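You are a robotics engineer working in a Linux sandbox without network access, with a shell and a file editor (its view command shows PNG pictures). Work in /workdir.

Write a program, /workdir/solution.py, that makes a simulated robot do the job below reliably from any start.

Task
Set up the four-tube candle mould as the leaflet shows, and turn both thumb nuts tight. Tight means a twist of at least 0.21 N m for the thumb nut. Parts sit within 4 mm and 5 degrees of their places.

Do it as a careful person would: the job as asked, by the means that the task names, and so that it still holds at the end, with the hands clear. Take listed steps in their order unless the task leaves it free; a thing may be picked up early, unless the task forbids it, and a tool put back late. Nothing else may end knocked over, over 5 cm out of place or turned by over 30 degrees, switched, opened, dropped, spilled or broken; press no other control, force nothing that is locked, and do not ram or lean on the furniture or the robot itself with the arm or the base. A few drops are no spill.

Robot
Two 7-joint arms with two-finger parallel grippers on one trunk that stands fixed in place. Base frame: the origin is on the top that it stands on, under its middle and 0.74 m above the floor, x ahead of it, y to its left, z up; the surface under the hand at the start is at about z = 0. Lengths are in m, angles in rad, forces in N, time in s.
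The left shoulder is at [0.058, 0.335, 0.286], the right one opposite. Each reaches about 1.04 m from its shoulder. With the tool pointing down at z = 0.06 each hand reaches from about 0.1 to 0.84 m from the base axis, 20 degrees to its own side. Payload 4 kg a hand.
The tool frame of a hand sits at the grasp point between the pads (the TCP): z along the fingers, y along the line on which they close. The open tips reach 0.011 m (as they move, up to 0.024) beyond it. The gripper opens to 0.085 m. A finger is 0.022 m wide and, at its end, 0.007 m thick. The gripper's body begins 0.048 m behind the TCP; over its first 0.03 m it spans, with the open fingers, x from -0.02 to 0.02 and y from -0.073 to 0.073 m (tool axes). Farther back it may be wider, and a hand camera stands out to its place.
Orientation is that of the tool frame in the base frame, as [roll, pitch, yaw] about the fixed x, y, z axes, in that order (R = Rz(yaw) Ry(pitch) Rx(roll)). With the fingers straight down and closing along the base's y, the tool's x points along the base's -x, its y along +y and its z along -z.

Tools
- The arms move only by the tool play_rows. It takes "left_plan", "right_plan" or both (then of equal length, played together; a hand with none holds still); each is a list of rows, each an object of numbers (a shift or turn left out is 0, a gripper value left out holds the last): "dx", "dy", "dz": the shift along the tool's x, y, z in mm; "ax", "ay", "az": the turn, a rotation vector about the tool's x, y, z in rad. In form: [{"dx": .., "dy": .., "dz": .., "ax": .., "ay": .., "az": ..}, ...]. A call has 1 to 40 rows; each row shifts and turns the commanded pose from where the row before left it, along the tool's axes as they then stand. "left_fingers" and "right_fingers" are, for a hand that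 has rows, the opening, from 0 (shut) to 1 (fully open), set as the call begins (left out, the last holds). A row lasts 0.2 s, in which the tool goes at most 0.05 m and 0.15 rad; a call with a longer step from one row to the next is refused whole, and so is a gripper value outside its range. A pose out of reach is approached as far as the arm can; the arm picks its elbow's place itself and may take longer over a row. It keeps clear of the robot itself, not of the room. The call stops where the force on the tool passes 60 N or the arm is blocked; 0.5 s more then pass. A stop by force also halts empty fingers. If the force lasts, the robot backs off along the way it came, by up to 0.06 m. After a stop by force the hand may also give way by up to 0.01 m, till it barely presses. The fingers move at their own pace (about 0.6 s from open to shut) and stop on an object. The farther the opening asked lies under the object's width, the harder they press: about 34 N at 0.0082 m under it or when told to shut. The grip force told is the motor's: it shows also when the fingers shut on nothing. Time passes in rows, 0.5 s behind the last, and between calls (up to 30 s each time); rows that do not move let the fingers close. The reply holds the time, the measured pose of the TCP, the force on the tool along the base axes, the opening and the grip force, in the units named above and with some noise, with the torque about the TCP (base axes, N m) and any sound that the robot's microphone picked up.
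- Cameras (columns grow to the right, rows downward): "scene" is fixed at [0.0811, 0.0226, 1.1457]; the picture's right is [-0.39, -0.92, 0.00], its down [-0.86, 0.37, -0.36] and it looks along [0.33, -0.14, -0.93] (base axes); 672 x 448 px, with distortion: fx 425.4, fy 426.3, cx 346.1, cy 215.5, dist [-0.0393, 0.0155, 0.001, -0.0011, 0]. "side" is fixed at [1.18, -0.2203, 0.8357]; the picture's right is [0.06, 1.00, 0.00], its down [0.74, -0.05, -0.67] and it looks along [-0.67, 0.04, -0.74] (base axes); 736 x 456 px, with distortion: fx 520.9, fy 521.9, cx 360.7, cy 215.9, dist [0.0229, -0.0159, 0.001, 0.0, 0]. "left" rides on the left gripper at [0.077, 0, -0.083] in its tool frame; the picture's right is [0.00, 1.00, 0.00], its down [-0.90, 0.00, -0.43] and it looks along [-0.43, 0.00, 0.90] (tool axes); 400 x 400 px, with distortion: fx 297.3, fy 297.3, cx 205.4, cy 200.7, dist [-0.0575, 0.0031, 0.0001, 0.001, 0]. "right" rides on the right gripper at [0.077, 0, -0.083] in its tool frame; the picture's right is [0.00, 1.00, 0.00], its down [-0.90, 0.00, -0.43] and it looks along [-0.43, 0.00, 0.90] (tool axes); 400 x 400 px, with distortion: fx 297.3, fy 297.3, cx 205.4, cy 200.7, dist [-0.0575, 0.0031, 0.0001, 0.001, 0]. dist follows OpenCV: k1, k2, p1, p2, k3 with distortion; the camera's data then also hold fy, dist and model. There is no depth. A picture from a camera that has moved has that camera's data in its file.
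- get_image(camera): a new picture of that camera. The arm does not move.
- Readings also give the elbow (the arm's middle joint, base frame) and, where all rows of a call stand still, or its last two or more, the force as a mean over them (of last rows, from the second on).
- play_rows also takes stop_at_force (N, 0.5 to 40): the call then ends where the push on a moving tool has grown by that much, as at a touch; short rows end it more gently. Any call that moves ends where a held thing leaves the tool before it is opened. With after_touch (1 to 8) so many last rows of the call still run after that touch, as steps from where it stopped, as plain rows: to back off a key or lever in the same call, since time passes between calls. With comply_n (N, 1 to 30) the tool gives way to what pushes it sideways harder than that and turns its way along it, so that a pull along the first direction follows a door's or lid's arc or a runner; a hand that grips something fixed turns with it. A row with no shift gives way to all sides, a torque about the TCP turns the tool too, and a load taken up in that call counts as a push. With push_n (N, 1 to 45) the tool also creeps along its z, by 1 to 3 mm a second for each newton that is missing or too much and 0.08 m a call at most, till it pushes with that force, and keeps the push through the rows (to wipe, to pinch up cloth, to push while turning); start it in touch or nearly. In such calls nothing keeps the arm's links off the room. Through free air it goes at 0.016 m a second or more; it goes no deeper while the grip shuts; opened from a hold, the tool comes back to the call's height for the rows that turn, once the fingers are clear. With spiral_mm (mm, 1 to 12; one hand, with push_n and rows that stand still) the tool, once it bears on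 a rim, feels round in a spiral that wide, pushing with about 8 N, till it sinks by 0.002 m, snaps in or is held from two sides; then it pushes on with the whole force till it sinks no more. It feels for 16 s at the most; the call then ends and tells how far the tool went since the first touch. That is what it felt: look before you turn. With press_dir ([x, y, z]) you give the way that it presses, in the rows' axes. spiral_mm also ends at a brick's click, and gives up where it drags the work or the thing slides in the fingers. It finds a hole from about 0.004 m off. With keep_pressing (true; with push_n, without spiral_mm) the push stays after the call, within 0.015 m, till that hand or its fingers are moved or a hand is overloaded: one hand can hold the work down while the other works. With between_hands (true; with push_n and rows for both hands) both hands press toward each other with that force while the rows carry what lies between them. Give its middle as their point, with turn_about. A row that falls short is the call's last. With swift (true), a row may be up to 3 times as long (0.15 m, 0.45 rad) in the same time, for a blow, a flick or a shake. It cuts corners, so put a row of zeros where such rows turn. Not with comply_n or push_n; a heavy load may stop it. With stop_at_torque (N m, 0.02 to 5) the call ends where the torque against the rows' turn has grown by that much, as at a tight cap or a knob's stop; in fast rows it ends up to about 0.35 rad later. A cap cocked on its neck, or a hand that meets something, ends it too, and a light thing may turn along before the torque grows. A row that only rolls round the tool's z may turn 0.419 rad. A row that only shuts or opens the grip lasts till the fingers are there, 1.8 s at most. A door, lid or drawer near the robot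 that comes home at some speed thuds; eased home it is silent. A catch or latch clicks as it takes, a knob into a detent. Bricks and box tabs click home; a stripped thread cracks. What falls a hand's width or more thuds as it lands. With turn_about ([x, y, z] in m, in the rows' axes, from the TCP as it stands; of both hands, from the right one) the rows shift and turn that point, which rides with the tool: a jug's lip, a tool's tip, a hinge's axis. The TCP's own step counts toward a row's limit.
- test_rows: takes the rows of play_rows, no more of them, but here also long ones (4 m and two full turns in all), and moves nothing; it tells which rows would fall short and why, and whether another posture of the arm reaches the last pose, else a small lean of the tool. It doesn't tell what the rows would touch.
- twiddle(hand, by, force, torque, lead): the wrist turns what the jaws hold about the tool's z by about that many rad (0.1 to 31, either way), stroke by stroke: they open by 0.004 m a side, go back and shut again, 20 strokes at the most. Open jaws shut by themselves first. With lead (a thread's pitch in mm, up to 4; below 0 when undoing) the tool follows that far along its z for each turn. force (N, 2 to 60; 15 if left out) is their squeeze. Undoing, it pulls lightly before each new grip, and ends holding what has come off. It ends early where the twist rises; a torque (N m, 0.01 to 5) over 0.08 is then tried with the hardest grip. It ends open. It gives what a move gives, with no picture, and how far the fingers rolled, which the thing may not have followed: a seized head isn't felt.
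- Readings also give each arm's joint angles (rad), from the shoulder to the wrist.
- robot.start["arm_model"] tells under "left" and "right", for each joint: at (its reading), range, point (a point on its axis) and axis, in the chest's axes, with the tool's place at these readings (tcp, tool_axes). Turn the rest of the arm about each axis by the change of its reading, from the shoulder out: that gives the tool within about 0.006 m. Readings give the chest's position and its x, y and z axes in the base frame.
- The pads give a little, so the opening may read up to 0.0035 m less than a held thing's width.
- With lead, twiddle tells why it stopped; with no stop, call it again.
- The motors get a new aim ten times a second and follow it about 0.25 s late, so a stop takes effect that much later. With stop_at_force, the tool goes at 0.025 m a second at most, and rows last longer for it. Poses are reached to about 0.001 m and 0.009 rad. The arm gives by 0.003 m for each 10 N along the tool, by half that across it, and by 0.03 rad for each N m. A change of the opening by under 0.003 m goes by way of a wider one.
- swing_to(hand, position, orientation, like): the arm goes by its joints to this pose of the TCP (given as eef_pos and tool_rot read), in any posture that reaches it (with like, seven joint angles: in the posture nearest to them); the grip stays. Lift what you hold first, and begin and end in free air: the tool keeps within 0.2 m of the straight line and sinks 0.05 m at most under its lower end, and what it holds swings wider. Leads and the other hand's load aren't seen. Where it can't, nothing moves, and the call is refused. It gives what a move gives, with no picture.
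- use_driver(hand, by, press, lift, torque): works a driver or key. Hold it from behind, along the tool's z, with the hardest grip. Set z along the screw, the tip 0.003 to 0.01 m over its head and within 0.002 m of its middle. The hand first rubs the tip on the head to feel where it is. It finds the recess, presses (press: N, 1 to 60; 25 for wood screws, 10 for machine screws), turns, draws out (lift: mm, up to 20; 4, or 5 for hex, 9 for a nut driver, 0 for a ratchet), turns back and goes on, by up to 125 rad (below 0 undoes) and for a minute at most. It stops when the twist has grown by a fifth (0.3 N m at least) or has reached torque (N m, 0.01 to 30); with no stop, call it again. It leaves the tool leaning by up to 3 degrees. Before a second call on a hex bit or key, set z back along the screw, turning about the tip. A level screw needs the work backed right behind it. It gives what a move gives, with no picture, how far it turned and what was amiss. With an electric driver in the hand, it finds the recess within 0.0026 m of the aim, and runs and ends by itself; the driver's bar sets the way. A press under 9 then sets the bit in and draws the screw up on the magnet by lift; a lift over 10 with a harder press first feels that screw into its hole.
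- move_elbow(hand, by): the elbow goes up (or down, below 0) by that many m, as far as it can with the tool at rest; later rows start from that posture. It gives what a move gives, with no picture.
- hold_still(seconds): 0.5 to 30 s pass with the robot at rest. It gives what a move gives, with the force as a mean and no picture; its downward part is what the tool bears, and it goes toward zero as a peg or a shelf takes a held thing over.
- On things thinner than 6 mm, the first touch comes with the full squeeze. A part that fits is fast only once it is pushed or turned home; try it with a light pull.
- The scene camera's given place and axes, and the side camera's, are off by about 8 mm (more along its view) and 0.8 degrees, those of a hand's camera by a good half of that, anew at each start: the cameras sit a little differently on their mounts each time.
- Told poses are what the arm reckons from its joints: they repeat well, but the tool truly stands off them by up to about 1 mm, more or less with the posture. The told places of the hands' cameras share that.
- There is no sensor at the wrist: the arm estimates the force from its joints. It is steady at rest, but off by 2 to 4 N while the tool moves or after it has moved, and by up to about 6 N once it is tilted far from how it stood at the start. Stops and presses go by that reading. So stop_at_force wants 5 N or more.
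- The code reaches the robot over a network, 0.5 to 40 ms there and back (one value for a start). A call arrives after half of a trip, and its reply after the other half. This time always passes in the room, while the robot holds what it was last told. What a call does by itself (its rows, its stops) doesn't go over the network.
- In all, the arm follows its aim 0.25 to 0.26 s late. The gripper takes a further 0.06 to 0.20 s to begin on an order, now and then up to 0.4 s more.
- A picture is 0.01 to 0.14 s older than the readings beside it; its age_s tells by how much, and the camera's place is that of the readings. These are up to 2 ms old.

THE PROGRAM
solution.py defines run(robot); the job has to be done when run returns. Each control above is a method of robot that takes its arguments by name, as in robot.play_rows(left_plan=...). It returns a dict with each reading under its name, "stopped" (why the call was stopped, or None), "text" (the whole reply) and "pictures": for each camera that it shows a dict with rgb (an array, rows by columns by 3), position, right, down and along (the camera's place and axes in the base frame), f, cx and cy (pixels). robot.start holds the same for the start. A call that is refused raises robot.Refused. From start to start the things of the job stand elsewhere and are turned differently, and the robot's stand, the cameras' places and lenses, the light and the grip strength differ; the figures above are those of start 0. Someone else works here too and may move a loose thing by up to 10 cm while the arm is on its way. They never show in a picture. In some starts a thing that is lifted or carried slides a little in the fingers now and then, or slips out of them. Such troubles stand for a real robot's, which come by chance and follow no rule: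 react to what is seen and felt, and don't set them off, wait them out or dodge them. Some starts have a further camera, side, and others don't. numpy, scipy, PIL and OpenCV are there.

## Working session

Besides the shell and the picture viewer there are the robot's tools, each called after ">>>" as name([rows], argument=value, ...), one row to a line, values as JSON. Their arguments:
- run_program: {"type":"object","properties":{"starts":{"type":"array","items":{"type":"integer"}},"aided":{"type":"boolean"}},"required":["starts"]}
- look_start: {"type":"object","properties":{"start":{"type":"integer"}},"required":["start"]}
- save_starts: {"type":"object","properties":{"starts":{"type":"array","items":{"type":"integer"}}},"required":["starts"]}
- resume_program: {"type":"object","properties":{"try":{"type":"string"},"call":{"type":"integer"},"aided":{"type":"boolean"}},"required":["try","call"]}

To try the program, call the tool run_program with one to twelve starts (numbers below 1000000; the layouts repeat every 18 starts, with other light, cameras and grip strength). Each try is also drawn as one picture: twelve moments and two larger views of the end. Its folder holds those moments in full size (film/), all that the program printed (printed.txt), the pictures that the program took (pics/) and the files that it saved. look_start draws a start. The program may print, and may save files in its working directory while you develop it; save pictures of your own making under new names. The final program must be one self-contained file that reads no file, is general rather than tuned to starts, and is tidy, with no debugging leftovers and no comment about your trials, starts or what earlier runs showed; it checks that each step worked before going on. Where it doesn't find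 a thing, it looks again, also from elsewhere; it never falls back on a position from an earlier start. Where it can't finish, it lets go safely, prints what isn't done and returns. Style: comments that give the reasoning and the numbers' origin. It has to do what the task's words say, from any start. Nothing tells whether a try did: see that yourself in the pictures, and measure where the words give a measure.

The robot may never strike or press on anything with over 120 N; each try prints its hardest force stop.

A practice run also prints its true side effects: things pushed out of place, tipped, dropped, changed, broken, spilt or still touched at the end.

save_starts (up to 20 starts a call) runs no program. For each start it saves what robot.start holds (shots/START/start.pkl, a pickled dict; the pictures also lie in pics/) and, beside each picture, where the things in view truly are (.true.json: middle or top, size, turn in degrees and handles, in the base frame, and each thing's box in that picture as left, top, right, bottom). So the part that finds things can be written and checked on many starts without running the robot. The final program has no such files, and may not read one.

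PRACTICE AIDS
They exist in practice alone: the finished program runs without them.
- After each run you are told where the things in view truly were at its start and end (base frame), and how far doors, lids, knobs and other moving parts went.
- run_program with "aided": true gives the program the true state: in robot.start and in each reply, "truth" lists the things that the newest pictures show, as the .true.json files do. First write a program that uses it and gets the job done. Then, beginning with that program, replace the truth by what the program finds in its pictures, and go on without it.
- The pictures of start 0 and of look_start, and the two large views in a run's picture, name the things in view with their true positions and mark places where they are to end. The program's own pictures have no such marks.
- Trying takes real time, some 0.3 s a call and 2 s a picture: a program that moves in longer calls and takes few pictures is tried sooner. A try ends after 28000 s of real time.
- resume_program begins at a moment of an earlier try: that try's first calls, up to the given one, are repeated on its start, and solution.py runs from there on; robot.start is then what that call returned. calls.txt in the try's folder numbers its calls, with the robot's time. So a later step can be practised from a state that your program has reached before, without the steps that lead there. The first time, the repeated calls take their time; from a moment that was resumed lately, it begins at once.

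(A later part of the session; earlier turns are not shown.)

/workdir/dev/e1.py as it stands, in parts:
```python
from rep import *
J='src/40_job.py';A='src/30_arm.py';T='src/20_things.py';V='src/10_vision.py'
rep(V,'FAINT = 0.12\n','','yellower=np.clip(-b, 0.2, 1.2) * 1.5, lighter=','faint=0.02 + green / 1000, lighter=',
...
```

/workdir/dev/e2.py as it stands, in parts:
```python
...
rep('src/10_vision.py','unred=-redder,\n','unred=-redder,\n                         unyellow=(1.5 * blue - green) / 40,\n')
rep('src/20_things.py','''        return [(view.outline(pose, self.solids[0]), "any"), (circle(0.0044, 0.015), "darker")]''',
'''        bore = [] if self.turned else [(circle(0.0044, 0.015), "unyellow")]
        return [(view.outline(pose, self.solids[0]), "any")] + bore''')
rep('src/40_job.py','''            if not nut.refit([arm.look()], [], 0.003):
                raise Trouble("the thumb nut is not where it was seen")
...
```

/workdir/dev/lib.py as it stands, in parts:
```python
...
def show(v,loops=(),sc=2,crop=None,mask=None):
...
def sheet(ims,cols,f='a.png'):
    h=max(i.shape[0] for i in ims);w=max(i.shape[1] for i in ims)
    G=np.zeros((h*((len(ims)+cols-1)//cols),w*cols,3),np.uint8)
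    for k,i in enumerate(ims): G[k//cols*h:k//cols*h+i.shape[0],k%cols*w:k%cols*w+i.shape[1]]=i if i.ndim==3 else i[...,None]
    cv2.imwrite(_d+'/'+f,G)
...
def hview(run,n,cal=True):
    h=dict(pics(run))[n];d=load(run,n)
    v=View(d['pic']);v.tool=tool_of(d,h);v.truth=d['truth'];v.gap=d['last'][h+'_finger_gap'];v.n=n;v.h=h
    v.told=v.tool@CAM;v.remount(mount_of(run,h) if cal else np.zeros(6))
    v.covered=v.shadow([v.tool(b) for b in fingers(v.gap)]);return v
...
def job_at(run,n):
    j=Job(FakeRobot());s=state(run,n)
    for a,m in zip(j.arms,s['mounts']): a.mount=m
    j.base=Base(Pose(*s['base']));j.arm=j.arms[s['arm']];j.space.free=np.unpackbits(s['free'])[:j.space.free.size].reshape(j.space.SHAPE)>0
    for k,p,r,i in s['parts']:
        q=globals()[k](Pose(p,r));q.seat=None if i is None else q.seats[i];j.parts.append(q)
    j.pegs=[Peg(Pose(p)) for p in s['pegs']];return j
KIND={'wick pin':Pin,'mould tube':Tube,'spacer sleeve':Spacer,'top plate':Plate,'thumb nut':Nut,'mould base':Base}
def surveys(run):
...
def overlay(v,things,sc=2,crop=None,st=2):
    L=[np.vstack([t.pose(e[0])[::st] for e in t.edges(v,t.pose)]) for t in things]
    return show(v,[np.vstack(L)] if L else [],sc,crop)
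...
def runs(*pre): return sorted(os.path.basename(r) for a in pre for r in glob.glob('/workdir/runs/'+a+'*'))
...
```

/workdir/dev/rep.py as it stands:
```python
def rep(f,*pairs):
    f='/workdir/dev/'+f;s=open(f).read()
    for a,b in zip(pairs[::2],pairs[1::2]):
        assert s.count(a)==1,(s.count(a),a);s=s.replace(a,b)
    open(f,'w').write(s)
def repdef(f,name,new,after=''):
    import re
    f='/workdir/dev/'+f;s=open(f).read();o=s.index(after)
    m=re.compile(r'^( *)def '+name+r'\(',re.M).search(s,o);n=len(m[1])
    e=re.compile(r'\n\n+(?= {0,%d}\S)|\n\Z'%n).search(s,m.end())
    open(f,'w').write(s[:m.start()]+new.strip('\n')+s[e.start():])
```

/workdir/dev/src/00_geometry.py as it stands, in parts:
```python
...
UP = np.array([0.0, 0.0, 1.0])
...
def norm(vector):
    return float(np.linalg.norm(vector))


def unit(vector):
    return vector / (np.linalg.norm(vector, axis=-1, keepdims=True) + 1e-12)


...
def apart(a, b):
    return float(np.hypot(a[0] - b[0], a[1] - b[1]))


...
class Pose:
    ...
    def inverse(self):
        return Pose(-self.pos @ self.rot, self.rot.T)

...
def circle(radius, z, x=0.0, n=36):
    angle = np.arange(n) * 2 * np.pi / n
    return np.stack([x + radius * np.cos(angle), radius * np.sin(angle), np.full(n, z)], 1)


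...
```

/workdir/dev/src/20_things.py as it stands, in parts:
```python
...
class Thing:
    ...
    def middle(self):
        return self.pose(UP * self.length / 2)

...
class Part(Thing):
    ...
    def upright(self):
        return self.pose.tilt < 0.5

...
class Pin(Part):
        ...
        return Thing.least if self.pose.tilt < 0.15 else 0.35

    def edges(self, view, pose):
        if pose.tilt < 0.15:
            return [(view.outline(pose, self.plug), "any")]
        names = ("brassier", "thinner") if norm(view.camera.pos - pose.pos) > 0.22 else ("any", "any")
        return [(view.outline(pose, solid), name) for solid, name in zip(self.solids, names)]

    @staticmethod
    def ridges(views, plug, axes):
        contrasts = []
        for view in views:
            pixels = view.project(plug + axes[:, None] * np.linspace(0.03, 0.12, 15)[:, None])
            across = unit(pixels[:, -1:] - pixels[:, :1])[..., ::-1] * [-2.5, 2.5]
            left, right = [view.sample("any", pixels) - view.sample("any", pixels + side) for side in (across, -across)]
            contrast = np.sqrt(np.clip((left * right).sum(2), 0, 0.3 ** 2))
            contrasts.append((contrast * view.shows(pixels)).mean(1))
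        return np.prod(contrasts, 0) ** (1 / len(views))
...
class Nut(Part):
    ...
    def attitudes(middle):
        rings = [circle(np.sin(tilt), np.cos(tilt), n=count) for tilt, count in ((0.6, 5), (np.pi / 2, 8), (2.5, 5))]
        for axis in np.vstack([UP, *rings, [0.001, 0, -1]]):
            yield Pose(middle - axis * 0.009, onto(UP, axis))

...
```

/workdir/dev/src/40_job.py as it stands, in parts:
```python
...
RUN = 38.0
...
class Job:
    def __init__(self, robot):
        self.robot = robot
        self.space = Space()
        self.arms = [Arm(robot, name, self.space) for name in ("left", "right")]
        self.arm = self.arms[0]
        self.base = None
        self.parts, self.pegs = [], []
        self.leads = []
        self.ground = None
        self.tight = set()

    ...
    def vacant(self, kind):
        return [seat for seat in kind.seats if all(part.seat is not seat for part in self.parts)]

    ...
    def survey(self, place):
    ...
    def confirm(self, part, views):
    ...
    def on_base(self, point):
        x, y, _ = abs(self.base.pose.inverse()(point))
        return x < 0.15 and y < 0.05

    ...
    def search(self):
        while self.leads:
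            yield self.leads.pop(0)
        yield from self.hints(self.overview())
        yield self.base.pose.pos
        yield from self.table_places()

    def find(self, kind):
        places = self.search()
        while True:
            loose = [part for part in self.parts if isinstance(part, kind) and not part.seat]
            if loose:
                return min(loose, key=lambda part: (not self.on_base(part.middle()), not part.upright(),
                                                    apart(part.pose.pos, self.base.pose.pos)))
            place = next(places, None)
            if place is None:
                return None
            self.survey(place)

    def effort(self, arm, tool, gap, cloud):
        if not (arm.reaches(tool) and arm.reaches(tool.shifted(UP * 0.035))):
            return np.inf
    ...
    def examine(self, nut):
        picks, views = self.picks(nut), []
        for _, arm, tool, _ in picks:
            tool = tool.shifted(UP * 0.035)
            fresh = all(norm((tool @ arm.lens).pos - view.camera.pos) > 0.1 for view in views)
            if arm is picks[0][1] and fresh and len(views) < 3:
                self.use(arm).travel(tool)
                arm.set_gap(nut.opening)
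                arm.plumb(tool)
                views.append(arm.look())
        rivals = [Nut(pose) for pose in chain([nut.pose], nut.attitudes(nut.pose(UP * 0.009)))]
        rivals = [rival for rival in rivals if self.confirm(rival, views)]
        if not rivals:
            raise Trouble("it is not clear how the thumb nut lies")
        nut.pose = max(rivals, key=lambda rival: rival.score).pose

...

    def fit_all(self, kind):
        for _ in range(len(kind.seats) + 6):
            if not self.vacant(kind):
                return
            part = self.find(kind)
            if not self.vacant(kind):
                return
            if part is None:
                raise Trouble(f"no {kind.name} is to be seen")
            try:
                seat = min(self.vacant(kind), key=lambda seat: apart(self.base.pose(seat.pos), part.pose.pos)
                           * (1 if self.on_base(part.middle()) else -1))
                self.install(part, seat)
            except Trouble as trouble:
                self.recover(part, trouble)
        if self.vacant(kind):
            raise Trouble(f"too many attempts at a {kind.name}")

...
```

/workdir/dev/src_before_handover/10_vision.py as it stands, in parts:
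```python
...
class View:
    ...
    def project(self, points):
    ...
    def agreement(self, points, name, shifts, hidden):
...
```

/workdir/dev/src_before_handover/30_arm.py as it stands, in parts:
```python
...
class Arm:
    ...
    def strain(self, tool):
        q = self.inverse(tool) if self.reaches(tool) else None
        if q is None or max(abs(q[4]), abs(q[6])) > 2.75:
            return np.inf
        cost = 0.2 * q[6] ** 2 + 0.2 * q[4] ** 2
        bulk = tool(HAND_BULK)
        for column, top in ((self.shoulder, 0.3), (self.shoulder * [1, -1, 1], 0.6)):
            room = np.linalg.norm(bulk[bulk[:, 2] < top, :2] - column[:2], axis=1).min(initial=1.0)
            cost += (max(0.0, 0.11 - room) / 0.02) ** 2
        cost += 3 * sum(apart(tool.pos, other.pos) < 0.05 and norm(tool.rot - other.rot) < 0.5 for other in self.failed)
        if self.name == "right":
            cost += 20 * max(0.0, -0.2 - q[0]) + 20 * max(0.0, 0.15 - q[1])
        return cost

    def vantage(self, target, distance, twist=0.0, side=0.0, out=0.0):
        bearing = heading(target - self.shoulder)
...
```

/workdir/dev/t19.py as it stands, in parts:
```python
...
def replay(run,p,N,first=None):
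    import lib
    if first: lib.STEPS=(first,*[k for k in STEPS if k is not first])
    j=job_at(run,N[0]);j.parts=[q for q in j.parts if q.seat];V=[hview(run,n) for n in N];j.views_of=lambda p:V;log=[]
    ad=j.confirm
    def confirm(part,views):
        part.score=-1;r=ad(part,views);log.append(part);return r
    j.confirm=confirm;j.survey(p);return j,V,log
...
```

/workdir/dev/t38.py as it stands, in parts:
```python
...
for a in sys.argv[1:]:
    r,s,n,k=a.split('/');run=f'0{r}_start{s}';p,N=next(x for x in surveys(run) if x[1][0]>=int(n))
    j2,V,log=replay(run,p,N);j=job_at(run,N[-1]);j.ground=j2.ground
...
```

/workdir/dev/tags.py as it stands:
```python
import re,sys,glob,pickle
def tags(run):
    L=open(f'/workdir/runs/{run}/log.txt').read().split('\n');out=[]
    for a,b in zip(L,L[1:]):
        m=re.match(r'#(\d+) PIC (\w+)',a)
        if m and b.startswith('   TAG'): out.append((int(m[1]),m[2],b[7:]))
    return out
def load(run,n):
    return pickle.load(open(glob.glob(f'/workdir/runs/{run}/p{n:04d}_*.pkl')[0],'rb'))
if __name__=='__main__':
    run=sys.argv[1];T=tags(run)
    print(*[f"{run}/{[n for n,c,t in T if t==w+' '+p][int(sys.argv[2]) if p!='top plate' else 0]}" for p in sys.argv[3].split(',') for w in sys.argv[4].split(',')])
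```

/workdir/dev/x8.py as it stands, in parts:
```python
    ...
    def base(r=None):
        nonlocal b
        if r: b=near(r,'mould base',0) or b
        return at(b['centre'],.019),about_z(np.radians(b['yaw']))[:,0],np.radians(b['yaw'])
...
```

>>> run_program(starts=[200,202,203,205,208,209], aided=true)

```text
start 200: the program ran to its end; ended at 890 s after 460 calls; force stops 0; side effects: mould pin was dropped, not set down; mould tube was dropped, not set down; mould nut was dropped, not set down; picture: runs/021_start200/film.png
truly, at the start (base frame, m): mould base middle [0.447, 0.003, 0.082], turned -136.0 degrees; wick pin middle [0.771, -0.138, 0.083], turned 135.0 degrees; mould tube middle [0.842, -0.208, 0.069], turned 135.0 degrees; wick pin middle [0.724, -0.184, 0.083], turned 135.0 degrees; mould tube middle [0.795, -0.255, 0.069], turned 135.0 degrees; wick pin middle [0.678, -0.231, 0.083], turned 135.0 degrees; mould tube middle [0.748, -0.302, 0.069], turned 135.0 degrees; wick pin middle [0.631, -0.278, 0.083], turned 135.0 degrees; mould tube middle [0.702, -0.348, 0.069], turned 135.0 degrees; top plate middle [0.297, 0.191, 0.03], turned -133.0 degrees; spacer sleeve middle [0.207, 0.241, 0.068], turned 137.0 degrees; spacer sleeve middle [0.159, 0.19, 0.068], turned 137.0 degrees; thumb nut middle [0.252, 0.021, 0.008], turned 173.0 degrees; thumb nut middle [0.499, 0.194, 0.008], turned -3.0 degrees; mould leaflet middle [0.215, -0.18, 0.133], turned 133.0 degrees; pan board middle [0.25, 0.236, 0.012], turned 137.0 degrees
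truly, at the end (base frame, m): mould base middle [0.447, 0.003, 0.082], turned -136.0 degrees; wick pin middle [0.771, -0.138, 0.083], turned 135.0 degrees; mould tube middle [0.842, -0.208, 0.069], turned 135.0 degrees; wick pin middle [0.433, -0.011, 0.081], turned -91.0 degrees; mould tube middle [0.795, -0.255, 0.069], turned 135.0 degrees; wick pin middle [0.406, -0.037, 0.081], turned 111.0 degrees; mould tube middle [0.406, -0.037, 0.083], turned -52.0 degrees; wick pin middle [0.631, -0.278, 0.083], turned 135.0 degrees; mould tube middle [0.702, -0.348, 0.069], turned 135.0 degrees; top plate middle [0.297, 0.191, 0.03], turned -133.0 degrees; spacer sleeve middle [0.362, -0.078, 0.078], turned -160.0 degrees; spacer sleeve middle [0.533, 0.084, 0.078], turned 158.0 degrees; thumb nut middle [0.361, -0.079, 0.157], turned 40.0 degrees; thumb nut middle [0.348, 0.011, 0.008], turned -154.0 degrees; tube board middle [0.743, -0.25, 0.012], turned 135.0 degrees
Looking again: drop.
Looking again: drop.
Looking again: drop.
Looking again: drop.
Looking again: drop.
Looking again: it is not clear how the thumb nut lies.
Looking again: it is not clear how the thumb nut lies.
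Looking again: the thumb nut is not between the fingers.
Looking again: it is not clear how the thumb nut lies.
Looking again: it is not clear how the thumb nut lies.
Looking again: it is not clear how the thumb nut lies.
GAVE UP too many attempts at a thumb nut

start 202: the program ran to its end; ended at 817 s after 464 calls; force stops 0; side effects: mould tube was dropped, not set down; mould nut was dropped, not set down; mould pin was dropped, not set down; picture: runs/021_start202/film.png
truly, at the start (base frame, m): mould base middle [0.402, -0.057, 0.082], turned -41.0 degrees; wick pin middle [0.76, -0.132, 0.083], turned 137.0 degrees; mould tube middle [0.833, -0.2, 0.069], turned 137.0 degrees; wick pin middle [0.715, -0.18, 0.083], turned 137.0 degrees; mould tube middle [0.788, -0.248, 0.069], turned 137.0 degrees; wick pin middle [0.67, -0.228, 0.083], turned 137.0 degrees; mould tube middle [0.743, -0.296, 0.069], turned 137.0 degrees; wick pin middle [0.625, -0.277, 0.083], turned 137.0 degrees; mould tube middle [0.698, -0.345, 0.069], turned 137.0 degrees; top plate middle [0.332, 0.189, 0.03], turned -134.0 degrees; spacer sleeve middle [0.243, 0.24, 0.068], turned 136.0 degrees; spacer sleeve middle [0.194, 0.19, 0.068], turned 136.0 degrees; thumb nut middle [0.252, 0.362, 0.017], turned -144.0 degrees; thumb nut middle [0.233, 0.17, 0.017], turned -56.0 degrees; mould leaflet middle [0.225, -0.174, 0.133], turned 145.0 degrees; pan board middle [0.285, 0.234, 0.012], turned 136.0 degrees
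truly, at the end (base frame, m): mould base middle [0.402, -0.057, 0.082], turned -41.0 degrees; wick pin middle [0.76, -0.132, 0.083], turned 137.0 degrees; mould tube middle [0.833, -0.2, 0.069], turned 137.0 degrees; wick pin middle [0.715, -0.18, 0.083], turned 137.0 degrees; mould tube middle [0.788, -0.248, 0.069], turned 137.0 degrees; wick pin middle [0.445, -0.095, 0.081], turned 96.0 degrees; mould tube middle [0.743, -0.296, 0.069], turned 137.0 degrees; wick pin middle [0.417, -0.069, 0.081], turned 116.0 degrees; mould tube middle [0.445, -0.094, 0.083], turned 149.0 degrees; top plate middle [0.332, 0.189, 0.03], turned -134.0 degrees; spacer sleeve middle [0.314, 0.021, 0.078], turned -175.0 degrees; spacer sleeve middle [0.491, -0.135, 0.078], turned 108.0 degrees; thumb nut middle [0.252, 0.362, 0.017], turned -144.0 degrees; thumb nut middle [0.392, -0.018, 0.027], turned -119.0 degrees; tube board middle [0.736, -0.245, 0.012], turned 137.0 degrees
Looking again: drop.
Looking again: drop.
Looking again: drop.
Looking again: the tube is not seen in the hand.
Looking again: drop.
Looking again: drop.
Looking again: it is not clear how the thumb nut lies.
Looking again: it is not clear how the thumb nut lies.
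Looking again: it is not clear how the thumb nut lies.
Looking again: it is not clear how the thumb nut lies.
Looking again: it is not clear how the thumb nut lies.
Looking again: it is not clear how the thumb nut lies.
Looking again: it is not clear how the thumb nut lies.
GAVE UP too many attempts at a thumb nut

start 203: the program ran to its end; ended at 944 s after 500 calls; force stops 0; side effects: mould tube was dropped, not set down; mould pin was dropped, not set down; mould pin was dropped, not set down; picture: runs/021_start203/film.png
truly, at the start (base frame, m): mould base middle [0.475, -0.006, 0.082], turned 89.0 degrees; wick pin middle [0.73, -0.1, 0.083], turned 140.0 degrees; mould tube middle [0.807, -0.164, 0.069], turned 140.0 degrees; wick pin middle [0.688, -0.151, 0.083], turned 140.0 degrees; mould tube middle [0.765, -0.215, 0.069], turned 140.0 degrees; wick pin middle [0.646, -0.202, 0.083], turned 140.0 degrees; mould tube middle [0.722, -0.266, 0.069], turned 140.0 degrees; wick pin middle [0.603, -0.252, 0.083], turned 140.0 degrees; mould tube middle [0.68, -0.316, 0.069], turned 140.0 degrees; top plate middle [0.307, 0.146, 0.03], turned -135.0 degrees; spacer sleeve middle [0.219, 0.199, 0.068], turned 135.0 degrees; spacer sleeve middle [0.17, 0.15, 0.068], turned 135.0 degrees; thumb nut middle [0.244, 0.329, 0.017], turned 99.0 degrees; thumb nut middle [0.296, 0.076, 0.017], turned -4.0 degrees; pan board middle [0.262, 0.192, 0.012], turned 135.0 degrees; stock carton middle [0.077, -0.789, 0.311], turned 136.0 degrees
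truly, at the end (base frame, m): mould base middle [0.475, -0.006, 0.082], turned 89.0 degrees; wick pin middle [0.73, -0.1, 0.083], turned 145.0 degrees; mould tube middle [0.807, -0.164, 0.069], turned 140.0 degrees; wick pin middle [0.473, -0.063, 0.081], turned 67.0 degrees; mould tube middle [0.755, -0.172, 0.023], turned -36.0 degrees; wick pin middle [0.475, -0.025, 0.081], turned -81.0 degrees; mould tube middle [0.473, -0.062, 0.083], turned 71.0 degrees; wick pin middle [0.603, -0.252, 0.083], turned 140.0 degrees; mould tube middle [0.68, -0.316, 0.069], turned 140.0 degrees; top plate middle [0.306, 0.144, 0.03], turned -136.0 degrees; spacer sleeve middle [0.477, 0.112, 0.078], turned 158.0 degrees; spacer sleeve middle [0.472, -0.124, 0.078], turned 111.0 degrees; thumb nut middle [0.244, 0.329, 0.017], turned 99.0 degrees; thumb nut middle [0.296, 0.076, 0.017], turned -4.0 degrees; tube board middle [0.713, -0.215, 0.012], turned 140.0 degrees
Looking again: drop.
Looking again: drop.
Looking again: drop.
Looking again: drop.
Looking again: the fingers met something over the thumb nut.
Looking again: it is not clear how the thumb nut lies.
Looking again: it is not clear how the thumb nut lies.
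Looking again: it is not clear how the thumb nut lies.
Looking again: the fingers met something over the thumb nut.
Looking again: it is not clear how the thumb nut lies.
Looking again: it is not clear how the thumb nut lies.
Looking again: it is not clear how the thumb nut lies.
GAVE UP too many attempts at a thumb nut

start 205: the program ran to its end; ended at 26 s after 13 calls; force stops 0; side effects: none; picture: runs/021_start205/film.png
truly, at the start (base frame, m): mould base middle [0.427, -0.09, 0.082], turned -54.0 degrees; wick pin middle [0.74, -0.136, 0.083], turned 145.0 degrees; mould tube middle [0.822, -0.194, 0.069], turned 145.0 degrees; wick pin middle [0.702, -0.19, 0.083], turned 145.0 degrees; mould tube middle [0.784, -0.248, 0.069], turned 145.0 degrees; wick pin middle [0.664, -0.244, 0.083], turned 145.0 degrees; mould tube middle [0.746, -0.302, 0.069], turned 145.0 degrees; wick pin middle [0.626, -0.298, 0.083], turned 145.0 degrees; mould tube middle [0.708, -0.356, 0.069], turned 145.0 degrees; top plate middle [0.311, 0.213, 0.03], turned -128.0 degrees; spacer sleeve middle [0.217, 0.255, 0.068], turned 142.0 degrees; spacer sleeve middle [0.173, 0.2, 0.068], turned 142.0 degrees; thumb nut middle [0.174, 0.316, 0.017], turned 106.0 degrees; thumb nut middle [0.32, 0.06, 0.008], turned 86.0 degrees; stock carton middle [0.077, -0.789, 0.311], turned 136.0 degrees; pan board middle [0.26, 0.253, 0.012], turned 142.0 degrees
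truly, at the end (base frame, m): mould base middle [0.427, -0.09, 0.082], turned -54.0 degrees; wick pin middle [0.74, -0.136, 0.083], turned 145.0 degrees; mould tube middle [0.822, -0.194, 0.069], turned 145.0 degrees; wick pin middle [0.702, -0.19, 0.083], turned 145.0 degrees; mould tube middle [0.784, -0.248, 0.069], turned 145.0 degrees; wick pin middle [0.664, -0.244, 0.083], turned 145.0 degrees; mould tube middle [0.746, -0.302, 0.069], turned 145.0 degrees; wick pin middle [0.626, -0.298, 0.083], turned 145.0 degrees; mould tube middle [0.708, -0.356, 0.069], turned 145.0 degrees; top plate middle [0.311, 0.213, 0.03], turned -128.0 degrees; spacer sleeve middle [0.217, 0.255, 0.068], turned 142.0 degrees; spacer sleeve middle [0.173, 0.2, 0.068], turned 142.0 degrees; thumb nut middle [0.174, 0.316, 0.017], turned 106.0 degrees; thumb nut middle [0.32, 0.06, 0.008], turned 86.0 degrees; mould leaflet middle [0.283, -0.205, 0.133], turned 133.0 degrees; tube board middle [0.732, -0.252, 0.012], turned 145.0 degrees
Stopped: the left arm refused a move (it found no way there; nothing moved).

start 208: the program ran to its end; ended at 811 s after 431 calls; force stops 0; side effects: mould pin was dropped, not set down; mould tube was dropped, not set down; mould nut was dropped, not set down; picture: runs/021_start208/film.png
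truly, at the start (base frame, m): mould base middle [0.406, 0.033, 0.082], turned 35.0 degrees; wick pin middle [0.732, -0.129, 0.083], turned 136.0 degrees; mould tube middle [0.804, -0.198, 0.069], turned 136.0 degrees; wick pin middle [0.687, -0.177, 0.083], turned 136.0 degrees; mould tube middle [0.759, -0.246, 0.069], turned 136.0 degrees; wick pin middle [0.641, -0.224, 0.083], turned 136.0 degrees; mould tube middle [0.713, -0.294, 0.069], turned 136.0 degrees; wick pin middle [0.595, -0.272, 0.083], turned 136.0 degrees; mould tube middle [0.667, -0.341, 0.069], turned 136.0 degrees; top plate middle [0.28, 0.168, 0.03], turned -140.0 degrees; spacer sleeve middle [0.197, 0.228, 0.068], turned 130.0 degrees; spacer sleeve middle [0.143, 0.183, 0.068], turned 130.0 degrees; thumb nut middle [0.22, 0.308, 0.017], turned 79.0 degrees; thumb nut middle [0.156, 0.291, 0.017], turned 68.0 degrees; stock carton middle [0.077, -0.789, 0.311], turned 136.0 degrees; pan board middle [0.238, 0.218, 0.012], turned 130.0 degrees
truly, at the end (base frame, m): mould base middle [0.406, 0.033, 0.082], turned 35.0 degrees; wick pin middle [0.732, -0.129, 0.083], turned 136.0 degrees; mould tube middle [0.804, -0.198, 0.069], turned 136.0 degrees; wick pin middle [0.359, 0.0, 0.081], turned 170.0 degrees; mould tube middle [0.759, -0.246, 0.069], turned 136.0 degrees; wick pin middle [0.39, 0.021, 0.081], turned -48.0 degrees; mould tube middle [0.358, -0.001, 0.083], turned -45.0 degrees; wick pin middle [0.595, -0.272, 0.083], turned 136.0 degrees; mould tube middle [0.667, -0.341, 0.069], turned 136.0 degrees; top plate middle [0.28, 0.168, 0.03], turned -140.0 degrees; spacer sleeve middle [0.31, -0.036, 0.078], turned 121.0 degrees; spacer sleeve middle [0.502, 0.1,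 0.078], turned 78.0 degrees; thumb nut middle [0.502, 0.101, 0.157], turned -135.0 degrees; thumb nut middle [0.156, 0.291, 0.017], turned 68.0 degrees; tube board middle [0.707, -0.242, 0.012], turned 136.0 degrees
Looking again: drop.
Looking again: drop.
Looking again: drop.
Looking again: drop.
Looking again: drop.
Looking again: the thumb nut is not between the fingers.
Looking again: it is not clear how the thumb nut lies.
Looking again: it is not clear how the thumb nut lies.
Looking again: it is not clear how the thumb nut lies.
Looking again: it is not clear how the thumb nut lies.
Looking again: it is not clear how the thumb nut lies.
GAVE UP too many attempts at a thumb nut

start 209: the program ran to its end; ended at 1128 s after 590 calls; force stops 0; side effects: mould tube was dropped, not set down; mould nut was dropped, not set down; mould pin was dropped, not set down; mould pin was dropped, not set down; picture: runs/021_start209/film.png
truly, at the start (base frame, m): mould base middle [0.5, -0.032, 0.082], turned 76.0 degrees; wick pin middle [0.756, -0.13, 0.083], turned 131.0 degrees; mould tube middle [0.822, -0.205, 0.069], turned 131.0 degrees; wick pin middle [0.706, -0.174, 0.083], turned 131.0 degrees; mould tube middle [0.772, -0.249, 0.069], turned 131.0 degrees; wick pin middle [0.657, -0.217, 0.083], turned 131.0 degrees; mould tube middle [0.723, -0.292, 0.069], turned 131.0 degrees; wick pin middle [0.607, -0.261, 0.083], turned 131.0 degrees; mould tube middle [0.673, -0.336, 0.069], turned 131.0 degrees; top plate middle [0.311, 0.177, 0.03], turned -135.0 degrees; spacer sleeve middle [0.223, 0.23, 0.068], turned 135.0 degrees; spacer sleeve middle [0.173, 0.18, 0.068], turned 135.0 degrees; thumb nut middle [0.189, 0.389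, 0.008], turned -29.0 degrees; thumb nut middle [0.498, 0.18, 0.008], turned 143.0 degrees; stock carton middle [0.077, -0.789, 0.311], turned 136.0 degrees; pan board middle [0.265, 0.223, 0.012], turned 135.0 degrees
truly, at the end (base frame, m): mould base middle [0.499, -0.032, 0.082], turned 76.0 degrees; wick pin middle [0.836, -0.096, 0.006], turned 108.0 degrees; mould tube middle [0.821, -0.205, 0.069], turned 131.0 degrees; wick pin middle [0.485, -0.087, 0.081], turned 117.0 degrees; mould tube middle [0.485, -0.087, 0.083], turned -154.0 degrees; wick pin middle [0.495, -0.05, 0.081], turned 144.0 degrees; mould tube middle [0.722, -0.292, 0.069], turned 131.0 degrees; wick pin middle [0.607, -0.261, 0.083], turned 131.0 degrees; mould tube middle [0.673, -0.336, 0.069], turned 131.0 degrees; top plate middle [0.311, 0.177, 0.03], turned -135.0 degrees; spacer sleeve middle [0.285, 0.136, 0.086], turned 135.0 degrees; spacer sleeve middle [0.471, -0.146, 0.078], turned 143.0 degrees; thumb nut middle [0.189, 0.389, 0.008], turned -29.0 degrees; thumb nut middle [0.47, -0.146, 0.157], turned 21.0 degrees; tube board middle [0.72, -0.24, 0.012], turned 131.0 degrees; mould leaflet middle [0.281, -0.249, 0.133], turned 127.0 degrees
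Looking again: the wick pin cannot be taken as it lies.
Looking again: drop.
Looking again: drop.
Looking again: the wick pin is not between the fingers.
Looking again: drop.
Looking again: drop.
GAVE UP no spacer sleeve is to be seen
Looking again: drop.
Looking again: it is not clear how the thumb nut lies.
Looking again: it is not clear how the thumb nut lies.
Looking again: it is not clear how the thumb nut lies.
Looking again: it is not clear how the thumb nut lies.
Looking again: the thumb nut is not where it was seen.
Looking again: it is not clear how the thumb nut lies.
GAVE UP too many attempts at a thumb nut
```

```bash
cd /workdir/dev; grep -v PIC ../runs/021_start205/log.txt | sed -e 's/  */ /g; s/ F \[.* q / q /' | cut -c1-170; for s in 200 202 203 208 209; do echo == $s; awk '/^#/{n=substr($1,2)} />> hand_over/{print n,$0} /DROP/{print n,$1,$2,$3} /TROUBLE (fetch|insert|hand_over|examine|inspect|plan)/{print n,$3,$(NF-2),$(NF-1),$NF}' ../runs/021_start$s/log.txt | tr '\n' ';'; echo; done
```

```text
#1 [8] swing r {} p [ 576.7 -445.4 359.8] r [-3.138 0. -0.22 ] q [-0. 0.55 0.46 0.97 -0.24 1.66 0.16]
#2 [15] swing l {} p [320.1 548.8 360. ] r [-3.14 0.002 0.7 ] q [-0.79 0.07 -0.1 1.62 0.01 1.46 -0. ]
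>> calibrate left
#7 [20] swing l {} p [390.8 -68.5 364.7] r [ 3.14 -0.347 -0.874] q [ 0.86 0.24 -0.02 1.45 0. 1.1 -0. ]
#9 swing_to REFUSED it found no way there; nothing moved
#10 [24] swing l {} p [ 370.7 -102.3 341. ] r [-2.997 -0.178 -0.248] q [ 1.07 0.52 -0.02 1.08 0.24 1.53 -0.86]
#11 swing_to REFUSED it found no way there; nothing moved
#12 [26] swing l {} p [ 360.6 -118.2 329.5] r [-2.887 -0.289 0.096] q [ 1.18 0.68 0.02 0.88 0.34 1.74 -1.27]
#13 swing_to REFUSED it found no way there; nothing moved
!! TROUBLE calibrate the left arm refused a move (it found no way there; nothing moved)
== 200
53 DROP wick pin;81 DROP wick pin;162 DROP tube 0.36531616208976936;189 >> hand_over tube;228 DROP spacer sleeve;321 DROP thumb nut;331 examine thumb nut lies;338 examine thumb nut lies;411 >> hand_over thumb nut;438 examine thumb nut lies;445 examine thumb nut lies;452 examine thumb nut lies;
== 202
62 DROP wick pin;90 DROP wick pin;171 DROP tube 0.4174364112573623;199 >> hand_over tube;242 insert in the hand;298 DROP spacer sleeve;321 >> hand_over spacer sleeve;404 DROP thumb nut;414 examine thumb nut lies;421 examine thumb nut lies;428 examine thumb nut lies;435 examine thumb nut lies;442 examine thumb nut lies;449 examine thumb nut lies;456 examine thumb nut lies;
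== 203
54 DROP wick pin;76 DROP wick pin;98 >> hand_over wick pin;166 DROP tube 0.15901215938666413;222 DROP spacer sleeve;361 fetch the thumb nut;370 examine thumb nut lies;377 examine thumb nut lies;384 examine thumb nut lies;413 fetch the thumb nut;431 examine thumb nut lies;460 examine thumb nut lies;484 examine thumb nut lies;
== 208
53 DROP wick pin;77 DROP wick pin;156 DROP tube 0.6678587360087352;208 DROP spacer sleeve;297 DROP thumb nut;333 fetch between the fingers;368 >> hand_over thumb nut;395 examine thumb nut lies;402 examine thumb nut lies;409 examine thumb nut lies;416 examine thumb nut lies;423 examine thumb nut lies;
== 209
34 plan as it lies;69 DROP wick pin;90 >> hand_over wick pin;130 DROP wick pin;153 fetch between the fingers;202 DROP tube 0.24861505274396248;258 DROP spacer sleeve;426 DROP thumb nut;436 examine thumb nut lies;469 >> hand_over thumb nut;496 examine thumb nut lies;503 examine thumb nut lies;519 examine thumb nut lies;550 fetch it was seen;574 examine thumb nut lies;
```

```bash
cd /workdir/dev && cat >> lib.py <<'EOF'
def blocks(run,name):
    "picture numbers taken directly under '>> name'"
    out=[];cur=None
    for l in open(f'/workdir/runs/{run}/log.txt'):
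        if l.startswith('>> '+name): cur=[];out.append(cur)
        elif l.startswith(('>>','!!')): cur=None
        elif cur is not None and ' PIC ' in l: cur.append(int(l.split()[0][1:]))
    return out
EOF
cat > t41.py <<'EOF'
from lib import *
ims=[]
for run in runs(*sys.argv[1:]):
    B=blocks(run,'examine');print(run,[len(b) for b in B]);last=None
    for N in B:
        if not N: continue
        V=[hview(run,n) for n in N];T=[t for t in V[0].truth if t['name']=='thumb nut'] or V[0].truth
        t=min(T,key=lambda t:apart(t['centre'],V[0].tool.pos));c=np.array(t['centre'])
        if apart(c,V[0].tool.pos)>.03: c=V[0].tool(UP*.015)-UP*.035;t=dict(tilt=-1)
        if last is not None and norm(c-last)<.003: continue
        last=c
        for v in (V*3)[:3]:
            im=show(v,[],1.2,(v.project(c),55));cv2.putText(im,f"{run[9:]}/{v.n} {t['tilt']} z{c[2]*1e3:.0f}",(2,12),0,.4,(255,255,255));ims.append(im)
sheet(ims,9)
EOF
python3 t41.py 021; for s in 200 202 208; do grep -e "^      thumb nut" ../runs/021_start$s/log.txt | tail -2; done
```

```text
021_start200 [3, 0, 0, 3, 3, 0, 0, 0]
021_start202 [3, 0, 0, 0, 0, 0, 0, 0]
021_start203 [3, 0, 0, 0, 3, 2, 3, 2]
021_start205 []
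021_start208 [2, 3, 3, 0, 0, 0, 0, 0]
021_start209 [3, 0, 3, 0, 0, 2, 2, 2]
      thumb nut [346.  10.   2.] tilt 11 q 0.80 err [-0.9 -0.4  1. ] ttilt 0.0 z 8 yaw -154
      thumb nut [433. -20.  28.] tilt 99 q 0.59 err [ 85.9 -24.1  18.3] ttilt 0.0 z 8 yaw -154
      thumb nut [388. -17.  21.] tilt 16 q 0.95 err [-2.1  0.6  0.9] ttilt 0.0 z 27 yaw -119
      thumb nut [419. -77.  17.] tilt 82 q 0.60 err [ 23.5 -52.7  -9.4] ttilt 0.0 z 27 yaw -119
      thumb nut [156. 290.  10.] tilt 0 q 0.85 err [-0.5 -1.5  0.1] ttilt 0.0 z 17 yaw 68
      thumb nut [384.  14.  25.] tilt 102 q 0.70 err [-112.9  -82.  -133.5] ttilt 0.0 z 157 yaw -135
```

View /workdir/dev/a.png

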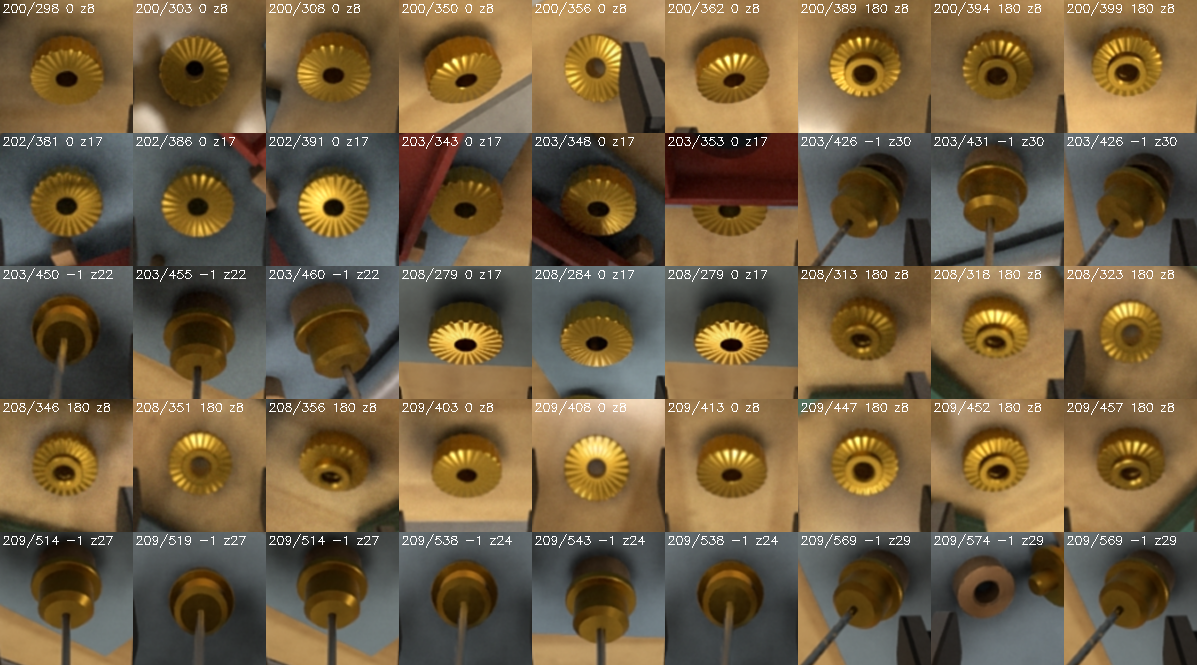

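```bash
cd /workdir/dev && ./sg 021_start202 190 242 125 | grep -v -e "^>>" | awk 'NR<36'; echo; ./sg 021_start208 323 334 135 | tail -12
```

```text
#190 [336] r {f: 0.518, n: 3} p [419.2 -362.9 220.9] g 44.1 0.1
 FIT fetch tube q 0.65 at [417.9 -385.6 13.5] d [-0.6 4.8 0.] tilt 89.1 err [-0.9 5.3 0.4] ttilt 90.0
#192 [338] r {n: 7} p [418.1 -357.7 63.6] g 44.1 0.2
 FIT fetch tube q 0.58 at [417.9 -379.6 13.5] d [0.1 6.1 0.] tilt 89.1 err [-1.3 11.4 0.4] ttilt 90.0
#194 [339] r {n: 2} p [417.7 -351.7 64.] g 44.1 0.0
#195 [341] r {sf: 7, n: 8} p [418.3 -351.8 27.7] g 44.1 0.0
#196 [343] r {f: 0.0, n: 3} p [418.4 -352.1 28.2] g 27.3 30.9
#197 [343] r {n: 1} p [418.4 -352.1 28.2] g 27.3 30.9
#198 [345] r {n: 5} p [418.1 -352.2 53.] g 27.3 30.6
#199 [347] r {n: 8} p [417.6 -351.4 223.3] g 27.3 30.7
#200 [349] r {n: 5} p [418. -351.8 318.5] g 27.3 31.1
#201 [351] swing r {} p [419.2 0.6 409.3] g 27.3 30.9
#202 [353] l {f: 0.671, n: 3} p [319.9 549.2 360.1] g 56.7 0.1
#203 [356] swing l {} p [315.7 125.6 482.] g 56.7 0.1
#204 [360] l {sf: 7, n: 20} p [380.7 62.3 437.3] g 56.7 0.1
#205 [362] l {f: 0.0, n: 3} p [380.5 62.5 437.4] g 27.3 31.0
#206 [362] l {n: 1} p [380.5 62.5 437.4] g 27.3 30.6
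#207 [364] r {f: 0.486, n: 3} p [419.9 0. 409.4] g 41.3 0.1
#208 [366] r {n: 10} p [430. -78.1 472.4] g 41.3 0.2
#209 [370] swing r {} p [577.2 -445.8 360.4] g 41.3 0.1
 FIT refit_held tube q 0.35 at [433. -11.1 384.5] d [0. 0. 0.] tilt 59.1 err [-6.7 8.6 7.3] ttilt 121.0
 FIT refit_held tube q 0.46 at [437.2 -6.2 384.5] d [4.2 4.8 -0.] tilt 59.1 err [-3.1 13.1 7.3] ttilt 121.0
#211 [374] swing l {} p [437.9 -91.5 298.7] g 27.3 31.1
 FIT track_base mould base q 0.92 at [402.3 -57.5 -0.] d [0.3 -0.7 -0.] tilt 0.0 err [0.3 -0.5 -0.] ttilt 0.0 dyaw -0.25
 FIT refit_held tube q 0.18 at [445. -94.7 195.3] d [0. 0. 0.] tilt 0.2 err [4.8 -1.7 14.3] ttilt 179.0
 FIT refit_held tube q 0.31 at [445. -94.7 195.3] d [0. 0. 0.] tilt 0.2 err [4.8 -1.7 14.3] ttilt 179.0
#213 [375] l {n: 1} p [437.9 -91.6 298.3] g 27.3 30.7
#214 [382] l {sf: 7, n: 31} p [438.1 -92.6 154.8] g 27.3 31.5 STOP
#215 [383] l {n: 1} p [438. -92.4 162.4] g 27.3 30.9
 FIT track_base mould base q 0.92 at [402.5 -57.6 -0.] d [0.2 -0.1 -0.] tilt 0.0 err [0.5 -0.6 -0.] ttilt 0.0 dyaw -0.37
 FIT refit_held tube q 0.29 at [444.9 -95.8 59.] d [0. 0. 0.] tilt 0.1 err [4.8 -1.7 14.] ttilt 179.0
 FIT refit_held tube q 0.36 at [444.9 -95.8 59.] d [0. 0. 0.] tilt 0.1 err [4.8 -1.7 14.] ttilt 179.0
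#217 [384] l {n: 1} p [439. -92.4 162.5] g 27.3 30.4
#218 [385] l {sf: 7, n: 11} p [439.1 -91.8 154.6] g 27.3 30.5 STOP
#219 [386] l {n: 1} p [438.9 -92. 162.6] g 27.3 30.8

 FIT fetch thumb nut q 0.78 at [272.7 42.6 2.2] d [-0.4 1. -0.] tilt 13.9 err [-1.7 0.9 1.4] ttilt 180.0 z 8 yaw -94
#328 [606] r {n: 7} p [276.9 44.6 60.1] g 46.5 0.0
 FIT fetch thumb nut q 0.50 at [272.9 44.2 2.2] d [0.3 1.6 -0.] tilt 13.9 err [-1.4 2.5 1.4] ttilt 180.0 z 8 yaw -94
#330 [607] r {n: 2} p [277.5 46.5 60.3] g 46.5 0.1
#331 [608] r {sf: 7, n: 6} p [277. 46.6 30.] g 46.5 0.0
#332 [610] r {f: 0.0, n: 3} p [277.7 47.3 31.8] g 23.5 20.6
#333 [611] r {n: 1} p [277.7 47.3 31.8] g 23.5 21.1
!! TROUBLE fetch the thumb nut is not between the fingers
!! TROUBLE install the thumb nut is not between the fingers
>> recover thumb nut 
>> let_go
#334 [612] r {f: 0.441, n: 3} p [277.8 46.2 29.8] g 37.5 0.2
```

```bash
cd /workdir/dev && cat > t42.py <<'EOF'
from lib import *
from multiprocessing import Pool
def boss(q,V):
    s=np.zeros(2)
    for v in V:
        e=unit(q.pose.inverse()(v.camera.pos))[2]
        if abs(e)>.3: s+=v.agreement(q.pose(circle(.009,.015*(e>0))),'any',np.zeros((1,3)),0)[:,0]
    return s[0]/max(s[1],1)
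def one(a):
    run,N=a;V=[hview(run,n) for n in N];T=[t for t in V[0].truth if t['name']=='thumb nut' and apart(t['centre'],V[0].tool.pos)<.03]
    if not T: return ''
    t=T[0];j=job_at(run,N[0]);R=[Nut(p) for p in Nut.attitudes(np.array(t['centre'])+[.001,-.001,.001])];R=[q for q in R if j.confirm(q,V)]
    R.sort(key=lambda q:-q.score);B=[next((q for q in R if (q.pose.tilt>1.57)==(t['tilt']>90)),None),next((q for q in R if (q.pose.tilt>1.57)!=(t['tilt']>90)),None)]
    return f"{run[9:]}/{N[0]} t{t['tilt']} "+' | '.join('%.2f t%.0f b%.2f e%.1f'%(q.score,np.degrees(q.pose.tilt),boss(q,V),norm(q.middle()-t['centre'])*1e3) if q else '-' for q in B)+'\n'
if __name__=='__main__': print(''.join(Pool(2).map(one,[(r,N) for r in runs(*sys.argv[1:]) for N in blocks(r,'examine') if N])))
EOF
export OMP_NUM_THREADS=1; time python3 t42.py 021
```

```text
200/298 t0 0.62 t1 b-0.08 e1.2 | 0.49 t164 b-0.03 e3.5
200/350 t0 0.68 t1 b-0.07 e1.4 | 0.58 t168 b0.05 e2.7
200/389 t180 0.57 t178 b0.36 e0.8 | 0.49 t12 b0.33 e2.0
202/381 t0 0.66 t0 b0.01 e0.9 | 0.51 t166 b-0.00 e2.1
203/343 t0 0.57 t1 b-0.01 e1.5 | -
203/395 t0 0.48 t7 b0.04 e0.1 | -
208/279 t0 0.73 t0 b-0.08 e1.7 | 0.56 t175 b-0.02 e1.8
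208/313 t180 0.63 t177 b0.34 e0.9 | 0.61 t15 b0.40 e2.0
208/346 t180 0.64 t179 b0.34 e1.1 | 0.59 t13 b0.27 e1.3
209/403 t0 0.71 t0 b-0.04 e0.6 | 0.53 t171 b0.05 e2.3
209/447 t180 0.73 t179 b0.38 e0.4 | 0.57 t0 b0.43 e1.2

real	0m13.662s
user	0m23.491s
sys	0m2.485s
```

```bash
cd /workdir/dev && python3 - <<'EOF'
from rep import *
T='src/20_things.py';J='src/40_job.py';A='src/30_arm.py'
rep(T,'''    @staticmethod
    def attitudes''','''    def faces_agree(self, views):
        for z, side in ((0.0, -1), (0.015, 1)):
            total, count = sum((view.agreement(self.pose(circle(0.009, z)), "any", np.zeros((1, 3)), 0)[:, 0]
                                for view in views if side * unit(self.pose.inverse()(view.camera.pos))[2] > 0.3), np.zeros(2))
            if count > 20 and (total / count > 0.16) != (side < 0):
                return False
        return True

    @staticmethod
    def attitudes''')
rep(J,'''        rivals = [rival for rival in rivals if self.confirm(rival, views)]
''','''        for rival in rivals:
            rival.least = 0.3
        rivals = [rival for rival in rivals if self.confirm(rival, views) and rival.faces_agree(views)]
''','''        self.leads = []
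''','''        self.leads, self.letdowns = [], []
''','''            try:
                seat = min(''','''            self.letdowns.append(part.middle())
            try:
                seat = min(''','+ 6):','+ 9):')
repdef(J,'find','''
    def find(self, kind):
        def rank(part):
            failures = sum(apart(part.middle(), place) < 0.02 for place in self.letdowns)
            return failures // 2, not self.on_base(part.middle()), not part.upright(), apart(part.pose.pos, self.base.pose.pos)

        places = self.search()
        while self.vacant(kind):
            best = min((part for part in self.parts if isinstance(part, kind) and not part.seat), key=rank, default=None)
            place = None if best and not rank(best)[0] else next(places, None)
            if place is None:
                return best
            self.survey(place)
''')
rep(J,'''    def fit_all(self, kind):
''','''    def fit_all(self, kind):
        self.letdowns = []
''','''            if not self.vacant(kind):
                return
            part = self.find(kind)
''','''            part = self.find(kind)
''')
rep(A,'''0.15 - q[1])
''','''0.15 - q[1])
        else:
            cost += (max(0.0, -0.15 - tool(-UP * self.hand)[1]) / 0.02) ** 2
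''')
EOF
./sg 021_start209 28 35 125 | grep -v "^#" | tail -7;  ./sg 021_start209 135 153 135 | tail -20; grep -A4 "DROP spacer" ../runs/021_start209/log.txt | cut -c1-80 | head -2; cat > t43.py <<'EOF'
# t43.py RUN/START/N kind : show the candidates of one survey
from lib import *
from t19 import replay
r,s,n=sys.argv[1].split('/');run=f'0{r}_start{s}';p,N=next(x for x in surveys(run) if x[1][0]>=int(n));K=globals()[sys.argv[2]]
j,V,log=replay(run,p,N,K)
print(N,[(np.round(q.middle()*1e3).astype(int).tolist(),round(np.degrees(q.pose.tilt)),round(float(q.score),2),int(q in j.parts)) for q in log if type(q) is K and q.score>.25])
print([(t['centre'],t['tilt']) for t in V[0].truth if KIND.get(t['name']) is K]);sheet([overlay(v,j.parts,1.1) for v in V],3)
EOF
python3 t43.py 21/209/260 Spacer
```

```text
>> install wick pin 
>> plan wick pin 
!! TROUBLE plan the wick pin cannot be taken as it lies
!! TROUBLE install the wick pin cannot be taken as it lies
>> recover wick pin 
>> let_go
>> survey [0.196 0.379 0.085]
>> plan wick pin 
<< plan cpu 0.2 (left, pick tilt 0.20 yaw -0.79 h 0.128)
>> fetch left wick pin 
#141 [269] swing r {} p [577.2 -446. 360.1] g 85.1 0.2
#142 [273] swing l {} p [567.1 -118. 316.2] g 85.1 0.1
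#143 [274] l {n: 5} p [567.2 -118. 221.3] g 85.1 0.1
#144 [276] l {f: 0.235, n: 3} p [567.1 -117.8 220.7] g 20.5 0.1
 FIT fetch wick pin q 0.76 at [569.3 -120.1 1.2] d [-0. -0.1 -0.] tilt 0.0 err [0.3 -0.1 1.2] ttilt 0.0
#146 [277] l {n: 3} p [567.2 -117.7 182.2] g 20.5 0.0
 FIT fetch wick pin q 0.80 at [569.2 -119.8 1.2] d [-0.1 0.3 0.] tilt 0.0 err [0.2 0.2 1.2] ttilt 0.0
#148 [278] l {n: 2} p [567. -117.6 182.5] g 20.5 0.0
#149 [281] l {sf: 7, n: 11} p [566.6 -117.5 128.1] g 20.5 0.1
#150 [282] l {f: 0.0, n: 3} p [566.7 -117.4 128.2] g 3.2 23.6
#151 [283] l {n: 1} p [566.7 -117.4 128.2] g 3.2 23.9
#152 [285] l {n: 5} p [567. -117.8 153.4] g 3.2 24.0
#153 [287] l {n: 8} p [567.5 -117.6 277.1] g 0.0 20.3 STOP: the held thing left the tool
!! TROUBLE fetch the wick pin is not between the fingers
!! TROUBLE install the wick pin is not between the fingers
>> recover wick pin 
>> let_go
DROP spacer sleeve 0.24954814343310483
#259 [454] play_ r {'right_fingers': 0.387, 'n': 3} p [287.3 136.8 300.2] r [-3.
[264, 266, 268] [([174, 181, 67], 0, 0.97, 1), ([285, 136, 63], 0, 0.42, 0), ([476, 56, 16], 90, 0.28, 0), ([464, 10, 16], 90, 0.26, 0)]
[([0.285, 0.136, 0.086], 0), ([0.173, 0.18, 0.068], 0)]
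```

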